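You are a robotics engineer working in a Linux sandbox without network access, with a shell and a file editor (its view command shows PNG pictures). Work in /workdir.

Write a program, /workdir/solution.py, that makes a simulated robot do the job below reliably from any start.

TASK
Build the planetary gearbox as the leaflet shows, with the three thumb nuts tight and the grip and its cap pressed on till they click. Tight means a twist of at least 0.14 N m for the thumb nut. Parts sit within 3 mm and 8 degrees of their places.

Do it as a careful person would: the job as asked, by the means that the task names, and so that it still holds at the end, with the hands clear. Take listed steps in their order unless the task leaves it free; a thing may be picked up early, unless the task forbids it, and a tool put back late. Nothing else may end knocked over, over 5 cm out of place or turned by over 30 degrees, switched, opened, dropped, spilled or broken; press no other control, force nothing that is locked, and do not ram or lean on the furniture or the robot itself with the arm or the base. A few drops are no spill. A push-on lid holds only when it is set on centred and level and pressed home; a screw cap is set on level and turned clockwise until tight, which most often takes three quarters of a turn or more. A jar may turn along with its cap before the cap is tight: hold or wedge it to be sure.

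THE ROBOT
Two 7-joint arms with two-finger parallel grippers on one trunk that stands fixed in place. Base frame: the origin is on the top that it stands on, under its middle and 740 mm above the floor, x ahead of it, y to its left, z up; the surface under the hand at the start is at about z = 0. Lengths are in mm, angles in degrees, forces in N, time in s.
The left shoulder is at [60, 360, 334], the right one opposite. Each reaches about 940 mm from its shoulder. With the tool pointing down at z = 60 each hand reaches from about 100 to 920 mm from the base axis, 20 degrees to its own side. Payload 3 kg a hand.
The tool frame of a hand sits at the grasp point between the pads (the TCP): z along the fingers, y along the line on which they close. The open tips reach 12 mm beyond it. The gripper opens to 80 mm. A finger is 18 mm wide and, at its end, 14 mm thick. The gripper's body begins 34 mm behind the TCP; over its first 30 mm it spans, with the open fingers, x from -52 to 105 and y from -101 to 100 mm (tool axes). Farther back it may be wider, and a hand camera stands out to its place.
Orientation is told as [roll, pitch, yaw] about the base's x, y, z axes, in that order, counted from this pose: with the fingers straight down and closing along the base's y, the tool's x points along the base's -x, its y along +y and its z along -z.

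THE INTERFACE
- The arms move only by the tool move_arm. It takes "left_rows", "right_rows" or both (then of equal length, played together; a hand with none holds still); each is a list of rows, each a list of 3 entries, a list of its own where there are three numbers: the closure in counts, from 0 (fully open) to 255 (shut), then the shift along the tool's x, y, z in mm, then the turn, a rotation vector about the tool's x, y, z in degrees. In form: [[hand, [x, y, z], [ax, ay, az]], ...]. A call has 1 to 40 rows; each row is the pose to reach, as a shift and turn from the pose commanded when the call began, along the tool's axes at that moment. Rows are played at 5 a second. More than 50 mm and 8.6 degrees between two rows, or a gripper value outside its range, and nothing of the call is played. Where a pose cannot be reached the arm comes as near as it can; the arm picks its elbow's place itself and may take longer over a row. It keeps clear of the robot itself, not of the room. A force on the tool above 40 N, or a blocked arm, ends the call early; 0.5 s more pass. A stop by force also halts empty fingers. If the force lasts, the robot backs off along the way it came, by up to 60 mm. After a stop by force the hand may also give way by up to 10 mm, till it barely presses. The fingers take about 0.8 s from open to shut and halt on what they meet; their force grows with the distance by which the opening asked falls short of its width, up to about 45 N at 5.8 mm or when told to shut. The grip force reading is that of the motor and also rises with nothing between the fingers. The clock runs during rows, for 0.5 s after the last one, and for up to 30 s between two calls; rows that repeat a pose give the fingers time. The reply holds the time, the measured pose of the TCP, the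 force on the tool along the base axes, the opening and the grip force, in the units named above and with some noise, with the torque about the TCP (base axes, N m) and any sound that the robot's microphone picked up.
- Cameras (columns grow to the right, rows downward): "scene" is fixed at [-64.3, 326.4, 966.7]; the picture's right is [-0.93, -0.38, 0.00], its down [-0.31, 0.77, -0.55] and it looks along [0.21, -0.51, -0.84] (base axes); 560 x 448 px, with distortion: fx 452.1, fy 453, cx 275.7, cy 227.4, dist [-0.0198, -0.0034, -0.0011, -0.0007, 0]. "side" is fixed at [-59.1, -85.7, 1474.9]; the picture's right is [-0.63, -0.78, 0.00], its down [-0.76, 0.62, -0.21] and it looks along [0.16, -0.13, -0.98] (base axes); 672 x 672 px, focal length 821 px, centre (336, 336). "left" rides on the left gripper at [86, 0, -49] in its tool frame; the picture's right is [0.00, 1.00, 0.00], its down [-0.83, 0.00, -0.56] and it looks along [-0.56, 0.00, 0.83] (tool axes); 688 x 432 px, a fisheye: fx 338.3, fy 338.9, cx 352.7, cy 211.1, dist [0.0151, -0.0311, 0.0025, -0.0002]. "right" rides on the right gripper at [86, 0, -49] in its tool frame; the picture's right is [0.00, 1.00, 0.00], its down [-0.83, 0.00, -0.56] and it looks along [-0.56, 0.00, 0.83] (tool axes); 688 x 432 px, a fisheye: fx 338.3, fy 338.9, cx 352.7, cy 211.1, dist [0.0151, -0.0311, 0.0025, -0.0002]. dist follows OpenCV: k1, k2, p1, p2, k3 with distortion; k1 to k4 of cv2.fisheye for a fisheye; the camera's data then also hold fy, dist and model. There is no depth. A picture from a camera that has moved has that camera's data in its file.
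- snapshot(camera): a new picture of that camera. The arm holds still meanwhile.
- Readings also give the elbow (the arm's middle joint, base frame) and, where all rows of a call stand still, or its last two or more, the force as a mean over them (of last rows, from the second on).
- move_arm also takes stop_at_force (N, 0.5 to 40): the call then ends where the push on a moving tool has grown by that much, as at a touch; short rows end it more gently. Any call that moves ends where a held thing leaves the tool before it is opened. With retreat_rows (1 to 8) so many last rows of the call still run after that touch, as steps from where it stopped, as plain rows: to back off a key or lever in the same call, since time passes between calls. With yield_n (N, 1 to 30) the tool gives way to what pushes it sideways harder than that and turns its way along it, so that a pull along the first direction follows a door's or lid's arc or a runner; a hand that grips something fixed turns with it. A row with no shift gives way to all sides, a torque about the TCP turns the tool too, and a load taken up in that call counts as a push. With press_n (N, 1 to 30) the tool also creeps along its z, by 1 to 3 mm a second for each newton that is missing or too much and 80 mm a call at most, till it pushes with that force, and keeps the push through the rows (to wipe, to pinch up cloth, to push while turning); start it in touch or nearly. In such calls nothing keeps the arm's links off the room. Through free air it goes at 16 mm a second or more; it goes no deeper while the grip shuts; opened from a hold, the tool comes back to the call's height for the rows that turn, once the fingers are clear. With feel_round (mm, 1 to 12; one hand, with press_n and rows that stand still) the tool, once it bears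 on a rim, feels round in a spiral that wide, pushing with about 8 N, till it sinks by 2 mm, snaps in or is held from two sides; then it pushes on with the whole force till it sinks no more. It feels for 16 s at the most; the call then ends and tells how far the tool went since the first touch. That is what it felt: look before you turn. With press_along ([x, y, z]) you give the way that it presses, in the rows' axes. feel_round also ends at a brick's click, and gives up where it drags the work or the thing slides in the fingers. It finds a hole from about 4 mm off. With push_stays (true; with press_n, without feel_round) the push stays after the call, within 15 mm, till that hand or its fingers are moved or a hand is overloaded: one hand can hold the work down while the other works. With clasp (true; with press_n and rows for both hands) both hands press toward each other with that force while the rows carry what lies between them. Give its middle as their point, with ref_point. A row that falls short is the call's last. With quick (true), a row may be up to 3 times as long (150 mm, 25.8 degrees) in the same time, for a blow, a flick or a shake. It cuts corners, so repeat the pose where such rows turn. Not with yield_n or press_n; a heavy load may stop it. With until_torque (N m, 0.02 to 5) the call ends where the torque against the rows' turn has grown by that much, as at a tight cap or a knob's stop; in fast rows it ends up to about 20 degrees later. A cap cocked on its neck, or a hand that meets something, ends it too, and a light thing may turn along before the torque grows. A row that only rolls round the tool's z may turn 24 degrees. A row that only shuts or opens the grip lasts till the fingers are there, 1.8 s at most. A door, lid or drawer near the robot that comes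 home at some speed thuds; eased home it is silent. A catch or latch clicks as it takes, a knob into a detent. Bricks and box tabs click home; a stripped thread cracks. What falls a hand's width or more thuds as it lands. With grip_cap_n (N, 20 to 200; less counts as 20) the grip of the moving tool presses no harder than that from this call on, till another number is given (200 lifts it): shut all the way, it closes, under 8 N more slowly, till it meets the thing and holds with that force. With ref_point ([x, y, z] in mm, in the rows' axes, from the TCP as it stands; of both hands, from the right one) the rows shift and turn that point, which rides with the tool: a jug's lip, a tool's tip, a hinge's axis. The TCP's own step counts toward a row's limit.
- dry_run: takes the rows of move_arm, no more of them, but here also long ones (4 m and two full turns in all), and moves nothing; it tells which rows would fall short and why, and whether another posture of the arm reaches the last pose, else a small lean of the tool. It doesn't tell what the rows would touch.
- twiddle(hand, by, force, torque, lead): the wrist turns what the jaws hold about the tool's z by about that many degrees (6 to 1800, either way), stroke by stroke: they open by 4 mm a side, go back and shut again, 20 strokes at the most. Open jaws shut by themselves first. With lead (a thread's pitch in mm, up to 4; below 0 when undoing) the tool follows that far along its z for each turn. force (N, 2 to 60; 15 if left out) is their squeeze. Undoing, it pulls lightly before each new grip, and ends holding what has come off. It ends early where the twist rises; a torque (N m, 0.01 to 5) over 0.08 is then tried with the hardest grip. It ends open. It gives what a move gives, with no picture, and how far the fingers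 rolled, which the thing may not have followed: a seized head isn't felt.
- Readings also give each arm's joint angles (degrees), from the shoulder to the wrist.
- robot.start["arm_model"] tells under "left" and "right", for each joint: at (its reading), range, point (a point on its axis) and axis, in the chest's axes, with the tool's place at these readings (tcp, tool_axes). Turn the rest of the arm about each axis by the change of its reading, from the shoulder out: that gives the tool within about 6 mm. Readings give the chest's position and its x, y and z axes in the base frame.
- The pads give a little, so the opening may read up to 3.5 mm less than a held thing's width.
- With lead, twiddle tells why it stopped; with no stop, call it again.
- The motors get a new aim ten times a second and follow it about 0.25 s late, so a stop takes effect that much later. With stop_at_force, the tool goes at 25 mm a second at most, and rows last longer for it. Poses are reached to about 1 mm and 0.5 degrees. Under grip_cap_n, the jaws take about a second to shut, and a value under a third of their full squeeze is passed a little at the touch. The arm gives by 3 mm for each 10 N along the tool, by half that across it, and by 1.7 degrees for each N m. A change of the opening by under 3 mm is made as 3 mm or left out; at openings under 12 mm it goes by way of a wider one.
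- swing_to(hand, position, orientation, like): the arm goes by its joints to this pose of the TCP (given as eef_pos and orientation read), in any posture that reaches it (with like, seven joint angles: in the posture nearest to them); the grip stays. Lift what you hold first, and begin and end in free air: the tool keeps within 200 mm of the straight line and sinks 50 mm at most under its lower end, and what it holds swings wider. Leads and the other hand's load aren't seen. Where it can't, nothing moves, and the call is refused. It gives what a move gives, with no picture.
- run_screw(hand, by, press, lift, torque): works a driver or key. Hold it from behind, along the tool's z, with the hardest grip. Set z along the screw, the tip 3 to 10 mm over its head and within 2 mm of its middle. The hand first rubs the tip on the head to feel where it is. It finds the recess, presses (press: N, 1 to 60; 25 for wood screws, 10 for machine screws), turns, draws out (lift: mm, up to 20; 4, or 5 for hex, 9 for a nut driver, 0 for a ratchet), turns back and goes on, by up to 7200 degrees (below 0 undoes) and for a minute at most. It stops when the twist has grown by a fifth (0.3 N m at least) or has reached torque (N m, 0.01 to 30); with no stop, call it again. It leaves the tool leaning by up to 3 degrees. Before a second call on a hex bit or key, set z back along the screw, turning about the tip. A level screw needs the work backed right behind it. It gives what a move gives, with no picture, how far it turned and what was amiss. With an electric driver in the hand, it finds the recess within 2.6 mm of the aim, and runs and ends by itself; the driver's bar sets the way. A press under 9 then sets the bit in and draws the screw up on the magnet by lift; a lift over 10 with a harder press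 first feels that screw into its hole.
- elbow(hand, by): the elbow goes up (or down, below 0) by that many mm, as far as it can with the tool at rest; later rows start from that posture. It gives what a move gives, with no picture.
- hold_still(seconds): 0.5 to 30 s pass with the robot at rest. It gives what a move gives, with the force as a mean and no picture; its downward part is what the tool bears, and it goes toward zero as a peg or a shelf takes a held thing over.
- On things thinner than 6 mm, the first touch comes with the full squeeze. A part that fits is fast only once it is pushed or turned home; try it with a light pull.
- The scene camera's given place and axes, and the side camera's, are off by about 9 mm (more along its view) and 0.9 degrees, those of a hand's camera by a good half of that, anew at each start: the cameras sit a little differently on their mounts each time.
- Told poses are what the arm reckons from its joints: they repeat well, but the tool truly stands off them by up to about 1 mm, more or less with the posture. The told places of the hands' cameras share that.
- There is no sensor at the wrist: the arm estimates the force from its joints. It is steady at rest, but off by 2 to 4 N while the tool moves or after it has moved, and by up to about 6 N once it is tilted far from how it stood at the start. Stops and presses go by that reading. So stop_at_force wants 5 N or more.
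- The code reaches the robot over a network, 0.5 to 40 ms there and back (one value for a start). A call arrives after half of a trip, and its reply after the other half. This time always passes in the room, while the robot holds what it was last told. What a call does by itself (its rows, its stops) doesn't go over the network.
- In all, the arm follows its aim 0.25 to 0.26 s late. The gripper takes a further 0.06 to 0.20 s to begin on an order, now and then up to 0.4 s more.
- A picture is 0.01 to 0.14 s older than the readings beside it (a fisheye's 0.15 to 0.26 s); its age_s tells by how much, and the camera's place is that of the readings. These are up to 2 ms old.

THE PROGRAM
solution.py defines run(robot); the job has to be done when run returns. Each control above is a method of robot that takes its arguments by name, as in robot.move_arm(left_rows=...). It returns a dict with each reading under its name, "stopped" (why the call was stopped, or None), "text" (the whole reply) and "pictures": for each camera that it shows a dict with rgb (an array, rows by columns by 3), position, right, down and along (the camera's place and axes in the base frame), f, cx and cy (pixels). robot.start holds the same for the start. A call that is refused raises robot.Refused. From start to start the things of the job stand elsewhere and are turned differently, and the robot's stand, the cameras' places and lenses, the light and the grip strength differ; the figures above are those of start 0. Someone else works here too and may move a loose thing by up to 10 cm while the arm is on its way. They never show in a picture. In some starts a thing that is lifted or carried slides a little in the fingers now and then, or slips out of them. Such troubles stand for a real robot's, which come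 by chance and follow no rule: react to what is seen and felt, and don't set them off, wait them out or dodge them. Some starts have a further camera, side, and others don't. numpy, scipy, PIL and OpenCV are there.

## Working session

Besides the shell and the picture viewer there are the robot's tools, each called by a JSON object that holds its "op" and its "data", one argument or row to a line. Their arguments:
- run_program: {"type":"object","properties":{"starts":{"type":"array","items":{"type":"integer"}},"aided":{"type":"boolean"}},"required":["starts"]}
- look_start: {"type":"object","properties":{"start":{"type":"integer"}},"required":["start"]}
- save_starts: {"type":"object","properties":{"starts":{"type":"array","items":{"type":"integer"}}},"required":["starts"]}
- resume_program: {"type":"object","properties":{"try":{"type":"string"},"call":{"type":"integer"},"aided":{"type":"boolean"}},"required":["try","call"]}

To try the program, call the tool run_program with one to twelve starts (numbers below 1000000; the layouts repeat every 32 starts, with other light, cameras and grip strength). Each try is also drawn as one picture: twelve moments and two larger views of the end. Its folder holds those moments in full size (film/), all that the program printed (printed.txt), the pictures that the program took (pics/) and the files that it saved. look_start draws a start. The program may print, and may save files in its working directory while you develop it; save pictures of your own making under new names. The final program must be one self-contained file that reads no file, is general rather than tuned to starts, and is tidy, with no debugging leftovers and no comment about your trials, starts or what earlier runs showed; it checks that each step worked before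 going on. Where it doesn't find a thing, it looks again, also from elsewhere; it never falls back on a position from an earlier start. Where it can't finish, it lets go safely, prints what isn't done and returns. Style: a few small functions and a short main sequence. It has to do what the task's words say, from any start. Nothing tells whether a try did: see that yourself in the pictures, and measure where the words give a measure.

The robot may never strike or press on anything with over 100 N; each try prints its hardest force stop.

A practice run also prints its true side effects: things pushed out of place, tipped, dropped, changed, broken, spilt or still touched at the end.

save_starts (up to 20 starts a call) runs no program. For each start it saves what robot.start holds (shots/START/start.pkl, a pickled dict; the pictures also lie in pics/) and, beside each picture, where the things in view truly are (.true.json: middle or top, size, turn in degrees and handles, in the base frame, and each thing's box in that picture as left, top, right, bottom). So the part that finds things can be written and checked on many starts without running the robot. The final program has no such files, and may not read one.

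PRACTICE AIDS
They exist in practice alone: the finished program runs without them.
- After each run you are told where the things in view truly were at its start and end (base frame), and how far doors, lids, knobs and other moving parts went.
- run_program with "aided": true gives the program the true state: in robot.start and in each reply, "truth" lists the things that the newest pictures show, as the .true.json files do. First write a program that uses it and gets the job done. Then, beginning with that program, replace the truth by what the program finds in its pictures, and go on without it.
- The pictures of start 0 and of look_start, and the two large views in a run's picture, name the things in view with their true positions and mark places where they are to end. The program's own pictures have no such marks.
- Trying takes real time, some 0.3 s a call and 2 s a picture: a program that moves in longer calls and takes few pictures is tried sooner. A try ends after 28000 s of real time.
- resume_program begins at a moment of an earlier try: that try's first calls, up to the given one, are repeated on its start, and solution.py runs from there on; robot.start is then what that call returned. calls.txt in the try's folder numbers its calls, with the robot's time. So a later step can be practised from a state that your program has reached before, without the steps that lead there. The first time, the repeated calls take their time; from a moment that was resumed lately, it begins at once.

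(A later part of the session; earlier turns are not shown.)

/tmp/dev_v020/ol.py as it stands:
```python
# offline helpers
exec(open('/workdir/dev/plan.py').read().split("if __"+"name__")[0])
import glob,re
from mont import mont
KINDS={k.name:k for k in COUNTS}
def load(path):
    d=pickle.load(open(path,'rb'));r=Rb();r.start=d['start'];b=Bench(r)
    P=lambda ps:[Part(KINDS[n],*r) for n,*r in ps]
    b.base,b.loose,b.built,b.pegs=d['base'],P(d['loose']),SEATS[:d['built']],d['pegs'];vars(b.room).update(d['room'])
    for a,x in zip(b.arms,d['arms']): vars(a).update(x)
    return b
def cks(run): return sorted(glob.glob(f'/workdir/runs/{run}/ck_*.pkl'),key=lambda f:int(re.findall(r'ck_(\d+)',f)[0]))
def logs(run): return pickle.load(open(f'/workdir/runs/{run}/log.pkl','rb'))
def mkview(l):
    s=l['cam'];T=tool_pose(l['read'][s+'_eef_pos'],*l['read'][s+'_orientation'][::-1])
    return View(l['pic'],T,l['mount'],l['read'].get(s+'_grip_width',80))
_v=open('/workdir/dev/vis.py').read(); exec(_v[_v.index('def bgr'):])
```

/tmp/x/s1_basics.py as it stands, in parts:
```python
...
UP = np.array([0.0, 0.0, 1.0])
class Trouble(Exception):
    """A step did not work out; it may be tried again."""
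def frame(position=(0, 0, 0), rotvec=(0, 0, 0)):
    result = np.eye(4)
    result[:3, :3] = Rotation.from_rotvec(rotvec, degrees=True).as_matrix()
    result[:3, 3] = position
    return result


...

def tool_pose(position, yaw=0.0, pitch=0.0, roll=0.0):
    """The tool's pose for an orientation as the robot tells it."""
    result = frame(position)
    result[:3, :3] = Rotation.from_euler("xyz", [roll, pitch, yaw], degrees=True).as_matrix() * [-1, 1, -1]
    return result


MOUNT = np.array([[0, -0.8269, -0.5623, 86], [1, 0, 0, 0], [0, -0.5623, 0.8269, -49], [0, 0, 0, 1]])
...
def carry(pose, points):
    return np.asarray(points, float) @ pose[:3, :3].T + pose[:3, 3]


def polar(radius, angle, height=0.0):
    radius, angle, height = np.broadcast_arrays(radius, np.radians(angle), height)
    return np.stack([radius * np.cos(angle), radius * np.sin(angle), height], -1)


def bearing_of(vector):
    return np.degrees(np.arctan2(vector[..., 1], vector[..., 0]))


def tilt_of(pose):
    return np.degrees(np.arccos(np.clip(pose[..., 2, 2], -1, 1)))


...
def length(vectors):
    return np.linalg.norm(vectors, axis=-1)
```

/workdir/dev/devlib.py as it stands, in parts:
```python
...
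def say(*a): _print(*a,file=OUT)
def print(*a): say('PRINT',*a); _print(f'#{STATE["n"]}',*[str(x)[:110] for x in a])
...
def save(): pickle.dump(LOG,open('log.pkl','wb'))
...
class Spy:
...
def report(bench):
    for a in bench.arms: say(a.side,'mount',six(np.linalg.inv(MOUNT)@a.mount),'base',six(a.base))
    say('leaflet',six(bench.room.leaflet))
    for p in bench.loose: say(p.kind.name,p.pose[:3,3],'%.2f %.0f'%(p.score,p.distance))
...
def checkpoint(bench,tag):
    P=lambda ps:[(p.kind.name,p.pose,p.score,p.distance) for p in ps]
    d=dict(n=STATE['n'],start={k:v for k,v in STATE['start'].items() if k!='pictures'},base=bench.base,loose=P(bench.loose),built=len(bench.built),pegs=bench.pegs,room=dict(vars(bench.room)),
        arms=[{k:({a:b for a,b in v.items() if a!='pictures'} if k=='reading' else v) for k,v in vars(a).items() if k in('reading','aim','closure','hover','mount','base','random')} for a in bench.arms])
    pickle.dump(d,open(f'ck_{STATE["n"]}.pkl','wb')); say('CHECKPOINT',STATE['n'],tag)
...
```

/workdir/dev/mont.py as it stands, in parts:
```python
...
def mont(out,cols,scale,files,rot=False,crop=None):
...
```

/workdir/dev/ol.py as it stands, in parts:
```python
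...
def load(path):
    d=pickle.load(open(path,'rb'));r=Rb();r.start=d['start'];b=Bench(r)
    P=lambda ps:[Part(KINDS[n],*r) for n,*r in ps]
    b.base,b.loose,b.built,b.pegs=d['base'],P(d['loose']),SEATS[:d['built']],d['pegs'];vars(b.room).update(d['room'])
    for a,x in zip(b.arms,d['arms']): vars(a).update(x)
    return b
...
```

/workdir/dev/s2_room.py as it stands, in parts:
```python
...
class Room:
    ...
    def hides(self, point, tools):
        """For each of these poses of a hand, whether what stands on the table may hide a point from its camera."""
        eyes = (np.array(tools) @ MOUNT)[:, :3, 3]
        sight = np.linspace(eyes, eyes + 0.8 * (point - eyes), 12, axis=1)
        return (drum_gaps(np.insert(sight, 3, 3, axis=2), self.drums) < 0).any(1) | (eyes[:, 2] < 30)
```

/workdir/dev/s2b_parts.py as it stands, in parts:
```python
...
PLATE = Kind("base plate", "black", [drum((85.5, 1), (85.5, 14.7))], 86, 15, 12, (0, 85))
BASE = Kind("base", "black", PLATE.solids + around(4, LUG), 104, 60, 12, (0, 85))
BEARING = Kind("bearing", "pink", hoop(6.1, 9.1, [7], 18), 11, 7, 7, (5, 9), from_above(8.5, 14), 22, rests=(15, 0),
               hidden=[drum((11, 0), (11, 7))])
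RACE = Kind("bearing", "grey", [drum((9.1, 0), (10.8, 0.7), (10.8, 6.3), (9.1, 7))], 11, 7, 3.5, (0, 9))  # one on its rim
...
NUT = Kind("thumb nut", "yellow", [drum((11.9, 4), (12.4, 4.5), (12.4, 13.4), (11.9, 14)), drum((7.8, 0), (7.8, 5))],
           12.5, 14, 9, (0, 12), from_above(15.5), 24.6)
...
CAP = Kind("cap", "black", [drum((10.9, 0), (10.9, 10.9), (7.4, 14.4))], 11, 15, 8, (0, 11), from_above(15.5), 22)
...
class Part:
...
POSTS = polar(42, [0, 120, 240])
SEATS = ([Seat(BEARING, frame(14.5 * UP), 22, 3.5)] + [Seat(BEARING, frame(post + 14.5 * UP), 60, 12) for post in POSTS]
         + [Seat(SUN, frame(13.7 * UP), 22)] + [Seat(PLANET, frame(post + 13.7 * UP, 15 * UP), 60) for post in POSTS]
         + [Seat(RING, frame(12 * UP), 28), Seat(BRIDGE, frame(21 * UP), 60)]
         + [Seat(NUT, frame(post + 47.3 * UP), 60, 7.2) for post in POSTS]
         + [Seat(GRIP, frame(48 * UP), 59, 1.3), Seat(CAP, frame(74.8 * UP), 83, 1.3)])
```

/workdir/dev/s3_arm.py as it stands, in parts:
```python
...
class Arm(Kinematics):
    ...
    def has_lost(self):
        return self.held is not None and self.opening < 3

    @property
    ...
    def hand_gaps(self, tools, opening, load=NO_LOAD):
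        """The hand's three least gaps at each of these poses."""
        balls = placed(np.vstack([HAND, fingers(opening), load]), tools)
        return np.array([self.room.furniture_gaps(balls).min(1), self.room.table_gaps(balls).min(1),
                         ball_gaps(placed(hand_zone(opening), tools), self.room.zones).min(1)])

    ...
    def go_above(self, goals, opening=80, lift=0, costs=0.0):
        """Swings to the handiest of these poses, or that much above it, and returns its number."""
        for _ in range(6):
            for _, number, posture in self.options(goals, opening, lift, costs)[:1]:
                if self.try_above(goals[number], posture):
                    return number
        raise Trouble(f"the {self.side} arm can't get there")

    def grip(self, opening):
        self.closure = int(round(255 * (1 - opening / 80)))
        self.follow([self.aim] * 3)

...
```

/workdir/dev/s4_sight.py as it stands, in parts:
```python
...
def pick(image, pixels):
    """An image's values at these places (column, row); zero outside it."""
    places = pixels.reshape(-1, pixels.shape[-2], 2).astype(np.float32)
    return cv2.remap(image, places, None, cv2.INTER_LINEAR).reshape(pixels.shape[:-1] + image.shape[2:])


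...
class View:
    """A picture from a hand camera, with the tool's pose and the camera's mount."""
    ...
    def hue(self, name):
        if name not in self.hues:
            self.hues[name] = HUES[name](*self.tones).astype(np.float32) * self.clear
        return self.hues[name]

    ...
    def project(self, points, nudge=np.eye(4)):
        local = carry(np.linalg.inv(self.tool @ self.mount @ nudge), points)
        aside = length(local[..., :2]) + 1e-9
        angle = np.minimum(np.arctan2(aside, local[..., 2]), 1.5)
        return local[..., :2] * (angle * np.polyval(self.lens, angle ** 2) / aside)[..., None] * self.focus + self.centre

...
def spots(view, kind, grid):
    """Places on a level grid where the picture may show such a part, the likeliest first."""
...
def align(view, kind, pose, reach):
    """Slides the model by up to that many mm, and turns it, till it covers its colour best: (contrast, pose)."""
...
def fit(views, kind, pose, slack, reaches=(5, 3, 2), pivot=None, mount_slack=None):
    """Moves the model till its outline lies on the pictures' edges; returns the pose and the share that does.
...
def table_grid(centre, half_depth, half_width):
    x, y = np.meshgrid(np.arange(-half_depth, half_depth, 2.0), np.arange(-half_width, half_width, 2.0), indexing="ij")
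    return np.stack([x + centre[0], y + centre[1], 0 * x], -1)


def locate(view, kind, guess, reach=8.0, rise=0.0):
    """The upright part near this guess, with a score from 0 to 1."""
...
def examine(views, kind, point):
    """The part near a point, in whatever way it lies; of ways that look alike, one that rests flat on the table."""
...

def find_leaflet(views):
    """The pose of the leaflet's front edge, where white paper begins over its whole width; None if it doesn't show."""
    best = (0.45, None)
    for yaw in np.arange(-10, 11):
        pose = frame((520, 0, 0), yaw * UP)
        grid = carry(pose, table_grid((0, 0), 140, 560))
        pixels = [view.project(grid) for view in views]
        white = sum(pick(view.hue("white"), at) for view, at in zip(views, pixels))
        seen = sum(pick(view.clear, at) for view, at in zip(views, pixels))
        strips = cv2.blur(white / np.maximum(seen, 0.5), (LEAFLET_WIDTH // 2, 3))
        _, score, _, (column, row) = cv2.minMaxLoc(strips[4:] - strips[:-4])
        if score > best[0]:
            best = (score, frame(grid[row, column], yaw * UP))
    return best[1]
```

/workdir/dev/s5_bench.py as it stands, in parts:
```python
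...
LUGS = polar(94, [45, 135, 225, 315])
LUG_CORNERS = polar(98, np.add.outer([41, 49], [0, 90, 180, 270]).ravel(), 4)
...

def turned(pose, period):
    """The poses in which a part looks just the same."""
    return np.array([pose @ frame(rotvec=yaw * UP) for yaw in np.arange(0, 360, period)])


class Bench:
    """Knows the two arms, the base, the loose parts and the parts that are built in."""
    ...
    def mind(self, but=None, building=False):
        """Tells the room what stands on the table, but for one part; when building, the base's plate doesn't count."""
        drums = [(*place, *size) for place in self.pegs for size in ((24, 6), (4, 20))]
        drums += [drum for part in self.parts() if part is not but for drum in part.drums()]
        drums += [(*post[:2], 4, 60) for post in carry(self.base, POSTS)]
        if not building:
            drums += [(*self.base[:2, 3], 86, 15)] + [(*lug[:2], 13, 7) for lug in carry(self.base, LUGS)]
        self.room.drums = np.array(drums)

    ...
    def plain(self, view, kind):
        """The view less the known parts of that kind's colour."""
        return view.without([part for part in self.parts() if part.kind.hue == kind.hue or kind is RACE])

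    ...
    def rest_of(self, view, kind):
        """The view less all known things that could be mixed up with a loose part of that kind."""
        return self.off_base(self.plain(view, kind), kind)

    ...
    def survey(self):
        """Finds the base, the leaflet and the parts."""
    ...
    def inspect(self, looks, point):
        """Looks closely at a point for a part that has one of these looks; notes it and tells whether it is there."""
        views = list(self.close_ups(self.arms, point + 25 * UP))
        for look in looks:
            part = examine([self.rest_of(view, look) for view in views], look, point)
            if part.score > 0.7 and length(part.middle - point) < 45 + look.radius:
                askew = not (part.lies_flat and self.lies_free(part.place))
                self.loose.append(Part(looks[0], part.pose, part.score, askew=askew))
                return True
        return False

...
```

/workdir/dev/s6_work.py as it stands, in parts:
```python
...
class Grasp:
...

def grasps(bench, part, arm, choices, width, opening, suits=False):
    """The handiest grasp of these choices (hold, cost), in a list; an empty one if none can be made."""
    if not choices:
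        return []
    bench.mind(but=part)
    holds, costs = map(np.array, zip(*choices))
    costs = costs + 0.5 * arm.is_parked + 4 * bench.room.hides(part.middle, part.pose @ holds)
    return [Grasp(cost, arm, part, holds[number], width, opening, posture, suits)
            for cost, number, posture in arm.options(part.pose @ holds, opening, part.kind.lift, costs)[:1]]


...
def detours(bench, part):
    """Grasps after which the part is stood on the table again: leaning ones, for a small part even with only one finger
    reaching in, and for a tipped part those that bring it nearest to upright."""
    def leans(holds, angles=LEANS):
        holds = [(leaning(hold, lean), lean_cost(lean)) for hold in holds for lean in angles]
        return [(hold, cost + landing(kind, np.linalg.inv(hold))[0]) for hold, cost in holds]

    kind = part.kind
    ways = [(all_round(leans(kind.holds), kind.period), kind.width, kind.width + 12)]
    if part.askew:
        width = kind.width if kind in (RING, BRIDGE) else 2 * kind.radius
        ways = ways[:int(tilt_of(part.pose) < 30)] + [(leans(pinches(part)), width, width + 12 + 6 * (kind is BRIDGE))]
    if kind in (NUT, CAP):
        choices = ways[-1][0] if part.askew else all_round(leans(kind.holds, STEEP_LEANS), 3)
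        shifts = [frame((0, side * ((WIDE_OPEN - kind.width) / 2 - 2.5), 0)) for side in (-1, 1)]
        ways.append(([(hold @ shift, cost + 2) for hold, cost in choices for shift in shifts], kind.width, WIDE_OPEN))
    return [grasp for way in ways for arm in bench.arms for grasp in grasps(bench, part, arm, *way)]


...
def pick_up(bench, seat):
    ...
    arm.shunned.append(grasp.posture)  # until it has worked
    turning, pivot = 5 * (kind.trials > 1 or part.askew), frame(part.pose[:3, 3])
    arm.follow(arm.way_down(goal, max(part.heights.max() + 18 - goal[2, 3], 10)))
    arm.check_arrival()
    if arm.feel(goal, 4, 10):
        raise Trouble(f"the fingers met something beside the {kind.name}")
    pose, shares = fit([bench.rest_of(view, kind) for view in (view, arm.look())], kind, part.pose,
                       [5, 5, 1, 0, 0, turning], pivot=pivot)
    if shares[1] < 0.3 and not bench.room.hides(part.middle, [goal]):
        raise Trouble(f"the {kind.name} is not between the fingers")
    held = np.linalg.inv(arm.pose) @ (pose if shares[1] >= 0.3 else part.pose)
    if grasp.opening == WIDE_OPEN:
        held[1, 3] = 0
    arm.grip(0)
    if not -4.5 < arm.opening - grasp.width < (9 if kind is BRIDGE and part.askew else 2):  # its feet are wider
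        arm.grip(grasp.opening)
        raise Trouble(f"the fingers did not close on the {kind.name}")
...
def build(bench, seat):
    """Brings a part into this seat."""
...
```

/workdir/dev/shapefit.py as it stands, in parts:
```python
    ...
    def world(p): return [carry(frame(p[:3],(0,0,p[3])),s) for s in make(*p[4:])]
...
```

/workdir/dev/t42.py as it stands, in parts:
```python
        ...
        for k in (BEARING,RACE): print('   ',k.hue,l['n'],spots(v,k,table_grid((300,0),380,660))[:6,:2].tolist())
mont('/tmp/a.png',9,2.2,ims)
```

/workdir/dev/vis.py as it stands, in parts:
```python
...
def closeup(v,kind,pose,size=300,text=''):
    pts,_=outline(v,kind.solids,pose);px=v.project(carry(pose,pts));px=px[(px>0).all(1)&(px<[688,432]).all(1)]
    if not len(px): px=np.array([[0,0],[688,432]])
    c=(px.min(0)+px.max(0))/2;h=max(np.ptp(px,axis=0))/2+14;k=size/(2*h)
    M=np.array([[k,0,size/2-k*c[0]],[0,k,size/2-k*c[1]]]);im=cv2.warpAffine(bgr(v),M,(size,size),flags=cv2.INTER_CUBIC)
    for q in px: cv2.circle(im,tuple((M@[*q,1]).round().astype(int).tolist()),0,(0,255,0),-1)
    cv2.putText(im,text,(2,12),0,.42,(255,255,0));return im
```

```bash
cd /workdir/dev; cat off.py; cat mk.sh; cat > t50.py <<'E'
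exec(open('/workdir/dev/ol.py').read())
import json
def views_of(run):
    F=sorted([f for f in glob.glob(f'/workdir/runs/{run}/pics/*.png') if not f.split('/')[-1].startswith('000_')],key=lambda f:int(f.split('/')[-1].split('_')[0]))
    N=[int(l.split()[0]) for l in open(f'/workdir/runs/{run}/calls.txt') if 'snapshot' in l]
    return dict(zip(N[::-1],F[::-1]))
def rawview(f,mount=MOUNT,opening=80):
    c=json.load(open(f[:-4]+'.json'));c['rgb']=cv2.imread(f)[...,::-1]
    C=frame(c['position']);C[:3,:3]=Rotation.from_matrix(np.array([c['right'],c['down'],c['along']]).T).as_matrix()
    return View(c,C@np.linalg.inv(MOUNT),mount,opening)
if __name__=='__main__':
    F=views_of('037_start323');ns=sorted(F)
    print([(n,F[n].split('_')[-1][0]) for n in ns[:30]])
    R=[n for n in ns if 'right' in F[n]]
    v=rawview(F[R[0]]);pl=spots(v,PLATE,table_grid((340,0),220,420));b=locate(v,PLATE,frame(pl[0]),25,10);print(b.place,b.score)
    views=[rawview(F[n]) for n in R[1:10]]
    pose,_=fit(views,PLATE,frame([*b.place,0]),[20,20,3,0,0,0],(40,20,10,5),mount_slack=[8,8,8,1,1,1])
    pose=max(turned(pose,1),key=lambda base:sum(pick(view.hue("steel"),view.project(carry(base,POSTS+57*UP))).sum()+pick(view.hue("black"),view.project(carry(base,LUG_CORNERS))).sum() for view in views))
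    pose,sh=fit(views,BASE,pose,[20,20,3,0,0,3],(6,3,2),mount_slack=[8,8,8,1,1,1]);print(pose[:3,3],bearing_of(pose[:3,0]),sh)
    pickle.dump((pose,views[0].mount),open('/tmp/c323.pkl','wb'))
E
python3 t50.py
```

```text
import glob,json,pickle,time,sys
exec(''.join(open('/workdir/dev/'+f).read() for f in('s1_basics.py','s2_room.py','s2b_parts.py','s3_arm.py','s4_sight.py','s5_bench.py','s6_work.py')))
class Rb:pass
def truth(s):
    allt={}
    for f in sorted(glob.glob(f'/workdir/shots/{s%32}/pics/*.true.json')):
        for x in json.load(open(f))['things']: allt[(x['name'],tuple(x['centre']))]=x
    return list(allt.values())
np.set_printoptions(suppress=True,precision=1,linewidth=200)
#!/bin/bash
cd /workdir/dev; cat s1_basics.py s2_room.py s2b_parts.py s3_arm.py s4_sight.py s5_bench.py s6_work.py "$@" > /workdir/solution.py
[(8, 'r'), (12, 'r'), (16, 'r'), (20, 'r'), (24, 'r'), (28, 'r'), (32, 'r'), (36, 'r'), (40, 'r'), (47, 'r'), (53, 'r'), (57, 'r'), (61, 'r'), (66, 'l'), (70, 'l'), (74, 'l'), (78, 'l'), (82, 'l'), (86, 'l'), (90, 'l'), (94, 'l'), (98, 'l'), (104, 'l'), (108, 'l'), (112, 'l'), (119, 'l'), (124, 'l'), (127, 'l'), (135, 'l'), (141, 'l')]
[339.   0.] 0.8546511627906976
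[339.5  -0.2   0.1] -0.1403529031512357 [1.  0.9 0.8 0.8 1.  0.9 0.9 1.  0.7]
```

```bash
cd /workdir/dev; cat > t51.py <<'E'
exec(open('/workdir/dev/t50.py').read().split("if __"+"name__")[0])
def facing(views, pose):
    return [view for view in views if pose[:3, 2] @ ((view.tool @ view.mount)[:3, 3] - pose[:3, 3]) > 0.25*length((view.tool @ view.mount)[:3, 3] - pose[:3, 3])]
def on_rim(views, point):
    poses = turned(frame(point), 10) @ frame((-3.5, 0, 0), (0, 90, 0))
    found = sorted(((*align(view, BEARING, pose, 35),) for pose in poses for view in facing(views, pose)), key=lambda found: -found[0])
    out=[]
    for s,pose in found[:4]:
        pose, shares = fit(facing(views, pose), BEARING, pose, [5, 5, 0, 0, 0, 20], (4,2,2), pivot=frame(pose[:3, 3]))
        out.append((s,pose,shares))
    return out
F=views_of('037_start323');base,mount=pickle.load(open('/tmp/c323.pkl','rb'))
ims=[]
for ns in ([222,227,233],[206,211,217],[243,248,253],[222],[211],[202],[239]):
    V=[rawview(F[n],mount) for n in ns];t=time.time()
    R=on_rim(V,np.array([350,15,23.]));print(ns,'%.1fs'%(time.time()-t))
    for s,p,sh in R: print('   %.2f'%s,carry(p,3.5*UP),'%.0f'%bearing_of(p[:3,2]),sh.round(2).tolist())
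    for v,n in zip(V,ns): ims.append(closeup(v,BEARING,R[0][1],220,str(n)))
    for v,n in zip(V,ns): 
        w=copy.copy(v);w.rgb=np.repeat(v.hue('pink')[...,None],3,2)*255;ims.append(closeup(w,BEARING,R[0][1],220,str(n)))
mont('/tmp/a.png',6,1,ims)
E
python3 t51.py
```

```text
[222, 227, 233] 0.4s
   0.64 [340.   25.4  23. ] -158 [0.63, 0.98]
   0.63 [339.5  25.5  23. ] 17 [0.79]
   0.62 [340.3  25.3  23. ] -160 [0.97]
   0.48 [339.5  25.6  23. ] 18 [0.82]
[206, 211, 217] 0.4s
   0.76 [339.6  25.6  23. ] 18 [0.82, 0.8]
   0.74 [339.6  25.6  23. ] 19 [0.82, 0.79]
   0.70 [339.7  25.7  23. ] 19 [0.85, 0.8]
   0.61 [339.6  25.6  23. ] 18 [0.8, 0.81]
[243, 248, 253] 0.5s
   0.73 [339.1  25.3  23. ] 18 [0.73, 0.77]
   0.70 [339.   25.6  23. ] 16 [0.0, 0.82, 0.81]
   0.68 [339.   25.5  23. ] 17 [0.0, 0.82, 0.82]
   0.63 [339.1  25.3  23. ] 18 [0.0, 0.73, 0.77]
[222] 0.3s
   0.46 [339.8  25.5  23. ] -157 [0.62]
   0.24 [339.8  25.5  23. ] -157 [0.61]
   0.17 [336.1  40.9  23. ] -39 [0.19]
   0.17 [339.6  25.9  23. ] -156 [0.56]
[211] 0.2s
   0.12 [319.7  15.5  23. ] 58 [0.24]
   0.12 [319.9  15.5  23. ] 60 [0.25]
   0.10 [314.2  15.3  23. ] 126 [0.2]
   0.10 [314.4  16.   23. ] 108 [0.3]
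[202] 0.2s
   0.76 [338.6  26.1  23. ] 15 [0.79]
   0.72 [338.6  25.7  23. ] 18 [0.84]
   0.68 [338.6  26.1  23. ] 16 [0.8]
   0.64 [338.7  25.6  23. ] 19 [0.84]
[239] 0.2s
   0.10 [318.4  18.1  23. ] 56 [0.22]
   0.09 [317.7  18.2  23. ] 51 [0.21]
   0.09 [324.   22.5  23. ] 171 [0.17]
   0.08 [318.2  18.1  23. ] 60 [0.21]
```

View /tmp/a.png

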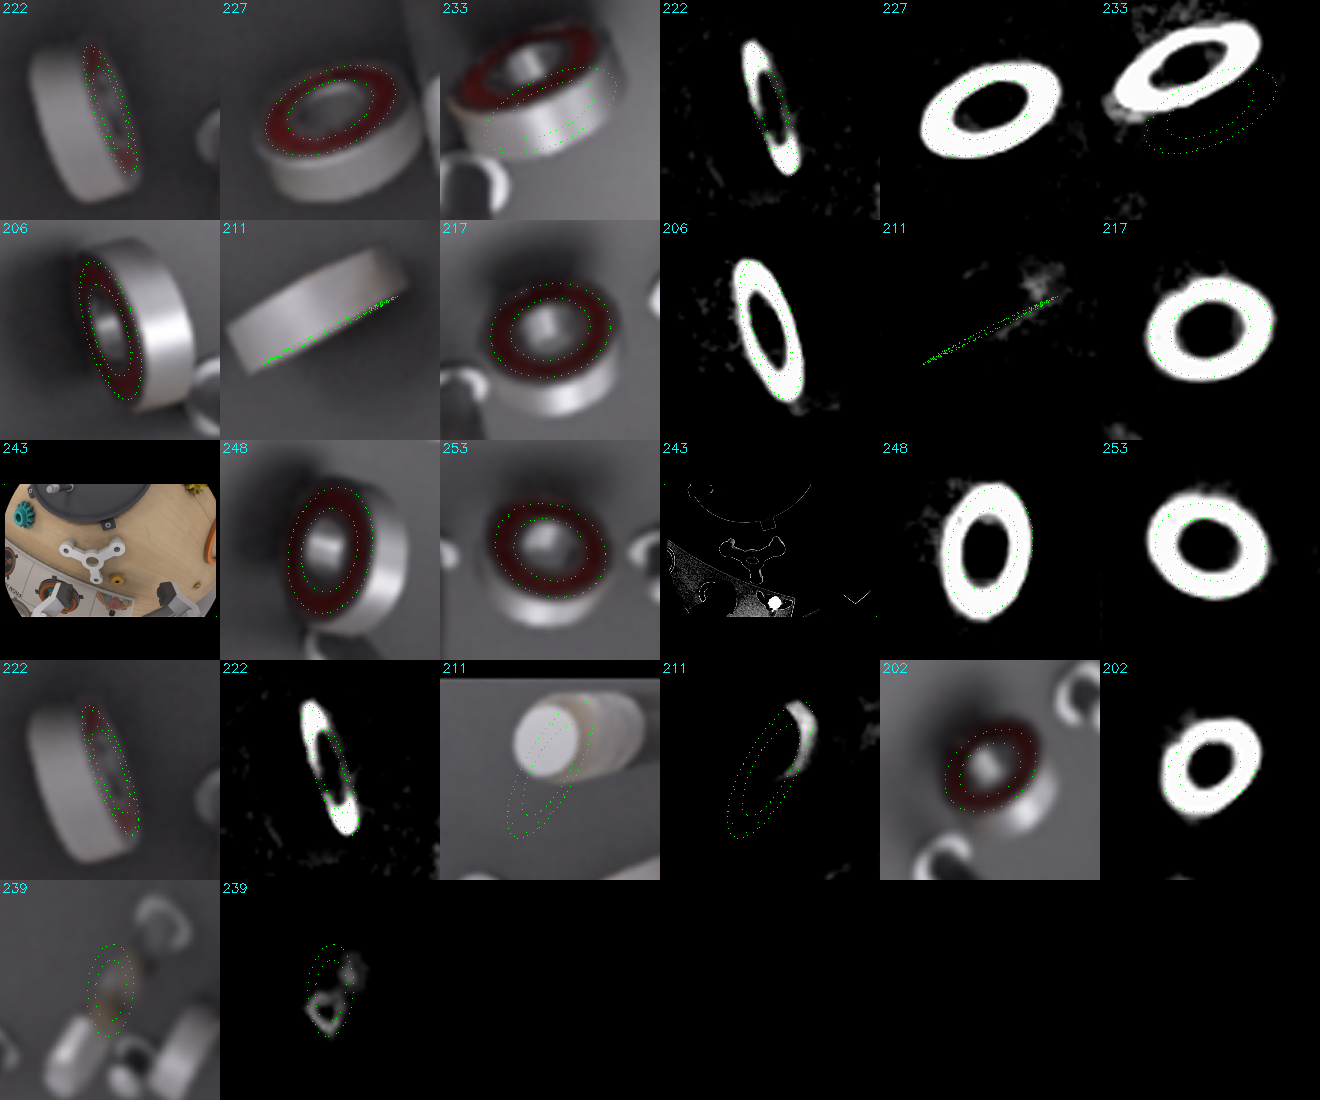

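```bash
cd /workdir/dev; grep -h -A1 "left the tool" ../runs/0[23]*/out.txt | grep '^#' | grep -o " w [0-9.]*" | tr -d '\n' | cut -c1-700; echo
python3 - <<'E'
import re
def sub(f,a,b):
    s=open(f).read(); assert s.count(a)==1,(f,a,s.count(a)); open(f,'w').write(s.replace(a,b))
sub('s3_arm.py','''        return self.held is not None and self.opening < 3
''','''        return self.held is not None and (self.opening < 3 or "left the tool" in (self.reading["stopped"] or ""))
''')
# turned() moves to the basics
sub('s5_bench.py','''def turned(pose, period):
    """The poses in which a part looks just the same."""
    return np.array([pose @ frame(rotvec=yaw * UP) for yaw in np.arange(0, 360, period)])


''','')
sub('s1_basics.py','''def tool_pose(''','''def turned(pose, period):
    """The pose turned all round about its z, in steps of that size."""
    return np.array([pose @ frame(rotvec=yaw * UP) for yaw in np.arange(0, 360, period)])


def tool_pose(''')
sub('s4_sight.py','''def find_leaflet(''','''def on_rim(views, middle):
    """The bearing that stands on its rim with its middle near this point, going by the seal that shows best."""
    found = []
    for pose in turned(frame(middle), 10) @ frame((-BEARING.height / 2, 0, 0), (0, 90, 0)):
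        eyes = carry(np.linalg.inv(pose), [(view.tool @ view.mount)[:3, 3] for view in views])
        facing = [view for view, eye in zip(views, eyes) if eye[2] > 0.25 * length(eye)]
        found += [(*align(view, BEARING, pose, 35), facing) for view in facing]
    strength, pose, facing = max(found, key=lambda entry: entry[0])
    pose, shares = fit(facing, BEARING, pose, [5, 5, 0, 0, 0, 20], (4, 2, 2), frame(pose[:3, 3]))
    return Part(BEARING, pose, shares.max() * min(1.0, 0.45 + strength))


def find_leaflet(''')
sub('s5_bench.py','''            part = examine([self.rest_of(view, look) for view in views], look, point)
''','''            if look is RACE and length(point[:2] - self.base[:2, 3]) < 100:
                part = on_rim([self.plain(view, BEARING) for view in views], [*point[:2], PLATE.waist + BEARING.radius])
            else:
                part = examine([self.rest_of(view, look) for view in views], look, point)
''')
sub('s5_bench.py','''            drums += [(*self.base[:2, 3], 86, 15)] + [(*lug[:2], 13, 7) for lug in carry(self.base, LUGS)]
''','''            drums += [(*self.base[:2, 3], *size) for size in ((86, 15), (4, 22))]
            drums += [(*lug[:2], 13, 7) for lug in carry(self.base, LUGS)]
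''')
sub('s6_work.py','''def grasps(bench''','''def face_pinches(part):
    """Holds by the two faces of a bearing that stands on its rim."""
    return [np.linalg.inv(part.pose) @ tool_pose(carry(part.pose, part.kind.height / 2 * UP) + height * UP, yaw)
            for yaw in bearing_of(part.pose[:3, 2]) + [-90, 90] for height in (7, 13)]


def grasps(bench''')
sub('s6_work.py','''    if kind in (NUT, CAP):
        choices''','''    if kind is BEARING and tilt_of(part.pose) > 75:
        ways.append((leans(face_pinches(part)), kind.height, kind.height + 10))
    if kind in (NUT, CAP):
        choices''')
sub('s6_work.py','''    if shares[1] < 0.3 and not bench.room.hides(part.middle, [goal]):''','''    if shares[1] < 0.3 and kind is not RACE and not bench.room.hides(part.middle, [goal]):''')
E
cat > e23.py <<'E'

# drop test: lets parts fall over the base, then leaves the rest to build()
LIMIT=2600;_insert=insert;DROP=set();RNG=[None];HIST=[]
_on_rim=on_rim
def on_rim(views,middle):
    p=_on_rim(views,middle);say('ONRIM',carry(p.pose,3.5*UP),'score %.2f'%p.score,'TRUE',[(t['name'],t['centre'],t.get('tilt')) for t in STATE.get('truth') or [] if length(np.array(t['centre'][:2])-p.place)<25]);return p
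def insert(bench,arm,seat):
    k=SEATS.index(seat)
    if k not in DROP: return _insert(bench,arm,seat)
    DROP.discard(k);kind=seat.kind;r=RNG[0];bench.mind(building=True)
    off=polar(r.choice([r.uniform(2,10),r.uniform(10,50)]),r.uniform(0,360))
    poses=frame(off)@turned(arm.base@seat.release,kind.period)
    arm.go_above(frame(seat.lift*UP)@poses@np.linalg.inv(arm.held.pose),kind.width+8,0)
    bench.stray=Part(kind,arm.pose@arm.held.pose);arm.held=None;arm.grip(kind.width+10)
    say('DROPPED',k,kind.name,off,bench.stray.pose[:3,3]);HIST.append((k,STATE['n']))
    raise Trouble('DROP')
_p=print
def print(*a):
    if 'Trying again' in str(a[0]): say('PRINT',*a)
    else: _p(*a)
def run(robot):
    bench=Bench(Spy(robot));seed=int(robot.start['pictures']['scene']['rgb'].sum());RNG[0]=r=np.random.default_rng(seed)
    DROP.update(PLANS[seed%len(PLANS)]);last=max(DROP);say('DROPS',DROP);out=[]
    try:
        bench.survey();report(bench)
        for k,seat in enumerate(SEATS[:last+1]):
            checkpoint(bench,f'seat {k} {seat.kind.name}');n=STATE['n'];d=k in DROP;build(bench,seat)
            if d: out.append(f'{k}:{STATE["n"]-n}')
        print('ok',*out)
    except Trouble as trouble: print('FAILED at',len(bench.built),*out,trouble)
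    except Exception: print('CRASH',len(bench.built),*out);say(traceback.format_exc())
    finally: save()
PLANS=[(0,1,2,3),(0,1,2,3),(4,5,6,7)]
E
./mk.sh devlib.py e23.py; python3 -c "import sys;sys.path.insert(0,'/workdir');import os;os.chdir('/tmp');import solution"
cat > t52.py <<'E'
exec(open('/workdir/dev/t50.py').read().split("if __"+"name__")[0])
F=views_of('037_start323');base,mount=pickle.load(open('/tmp/c323.pkl','rb'))
b=world(323%32);b.base=base
V=[rawview(F[n],mount) for n in (222,227,233)]
p=on_rim(V,[350,15,23]);print(p.score,p.middle,tilt_of(p.pose));p.askew=True;b.loose.append(p)
for g in detours(b,p):
    T=p.pose@g.hold;print(g.arm.side,g.cost,g.width,g.opening,T[:3,3],'lean %.0f'%np.degrees(np.arcsin(T[2,0])),b.mind(but=p),g.arm.hand_gaps(T[None],g.opening).T)
E
python3 t52.py
```

```text
 w 0.0 w 0.0 w 0.0 w 0.0 w 0.0 w 0.0 w 0.0 w 0.0 w 0.0 w 0.0 w 0.0 w 0.0 w 0.0 w 0.0 w 0.0 w 0.0 w 0.0 w 0.0 w 0.0 w 0.0 w 0.0 w 0.0 w 0.0 w 0.0 w 0.0 w 0.0 w 0.0 w 0.0 w 0.0 w 0.0 w 0.0 w 0.0 w 0.0 w 0.0 w 0.0 w 0.0 w 0.0 w 0.0 w 0.0 w 0.0 w 0.0 w 0.0 w 0.0 w 0.0 w 0.0 w 0.0 w 0.0 w 0.0 w 0.0 w 0.0 w 0.0 w 0.0 w 0.0

0.9791666666666666 [336.8  24.1  23. ] 89.99999999999999
right 25.97588263398283 7 17 [340.   25.4  36. ] lean 0 None [[135.9   3.8 199.1]]
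left 25.808021263152746 7 17 [340.   25.4  36. ] lean -0 None [[135.9   3.8 199.1]]
```

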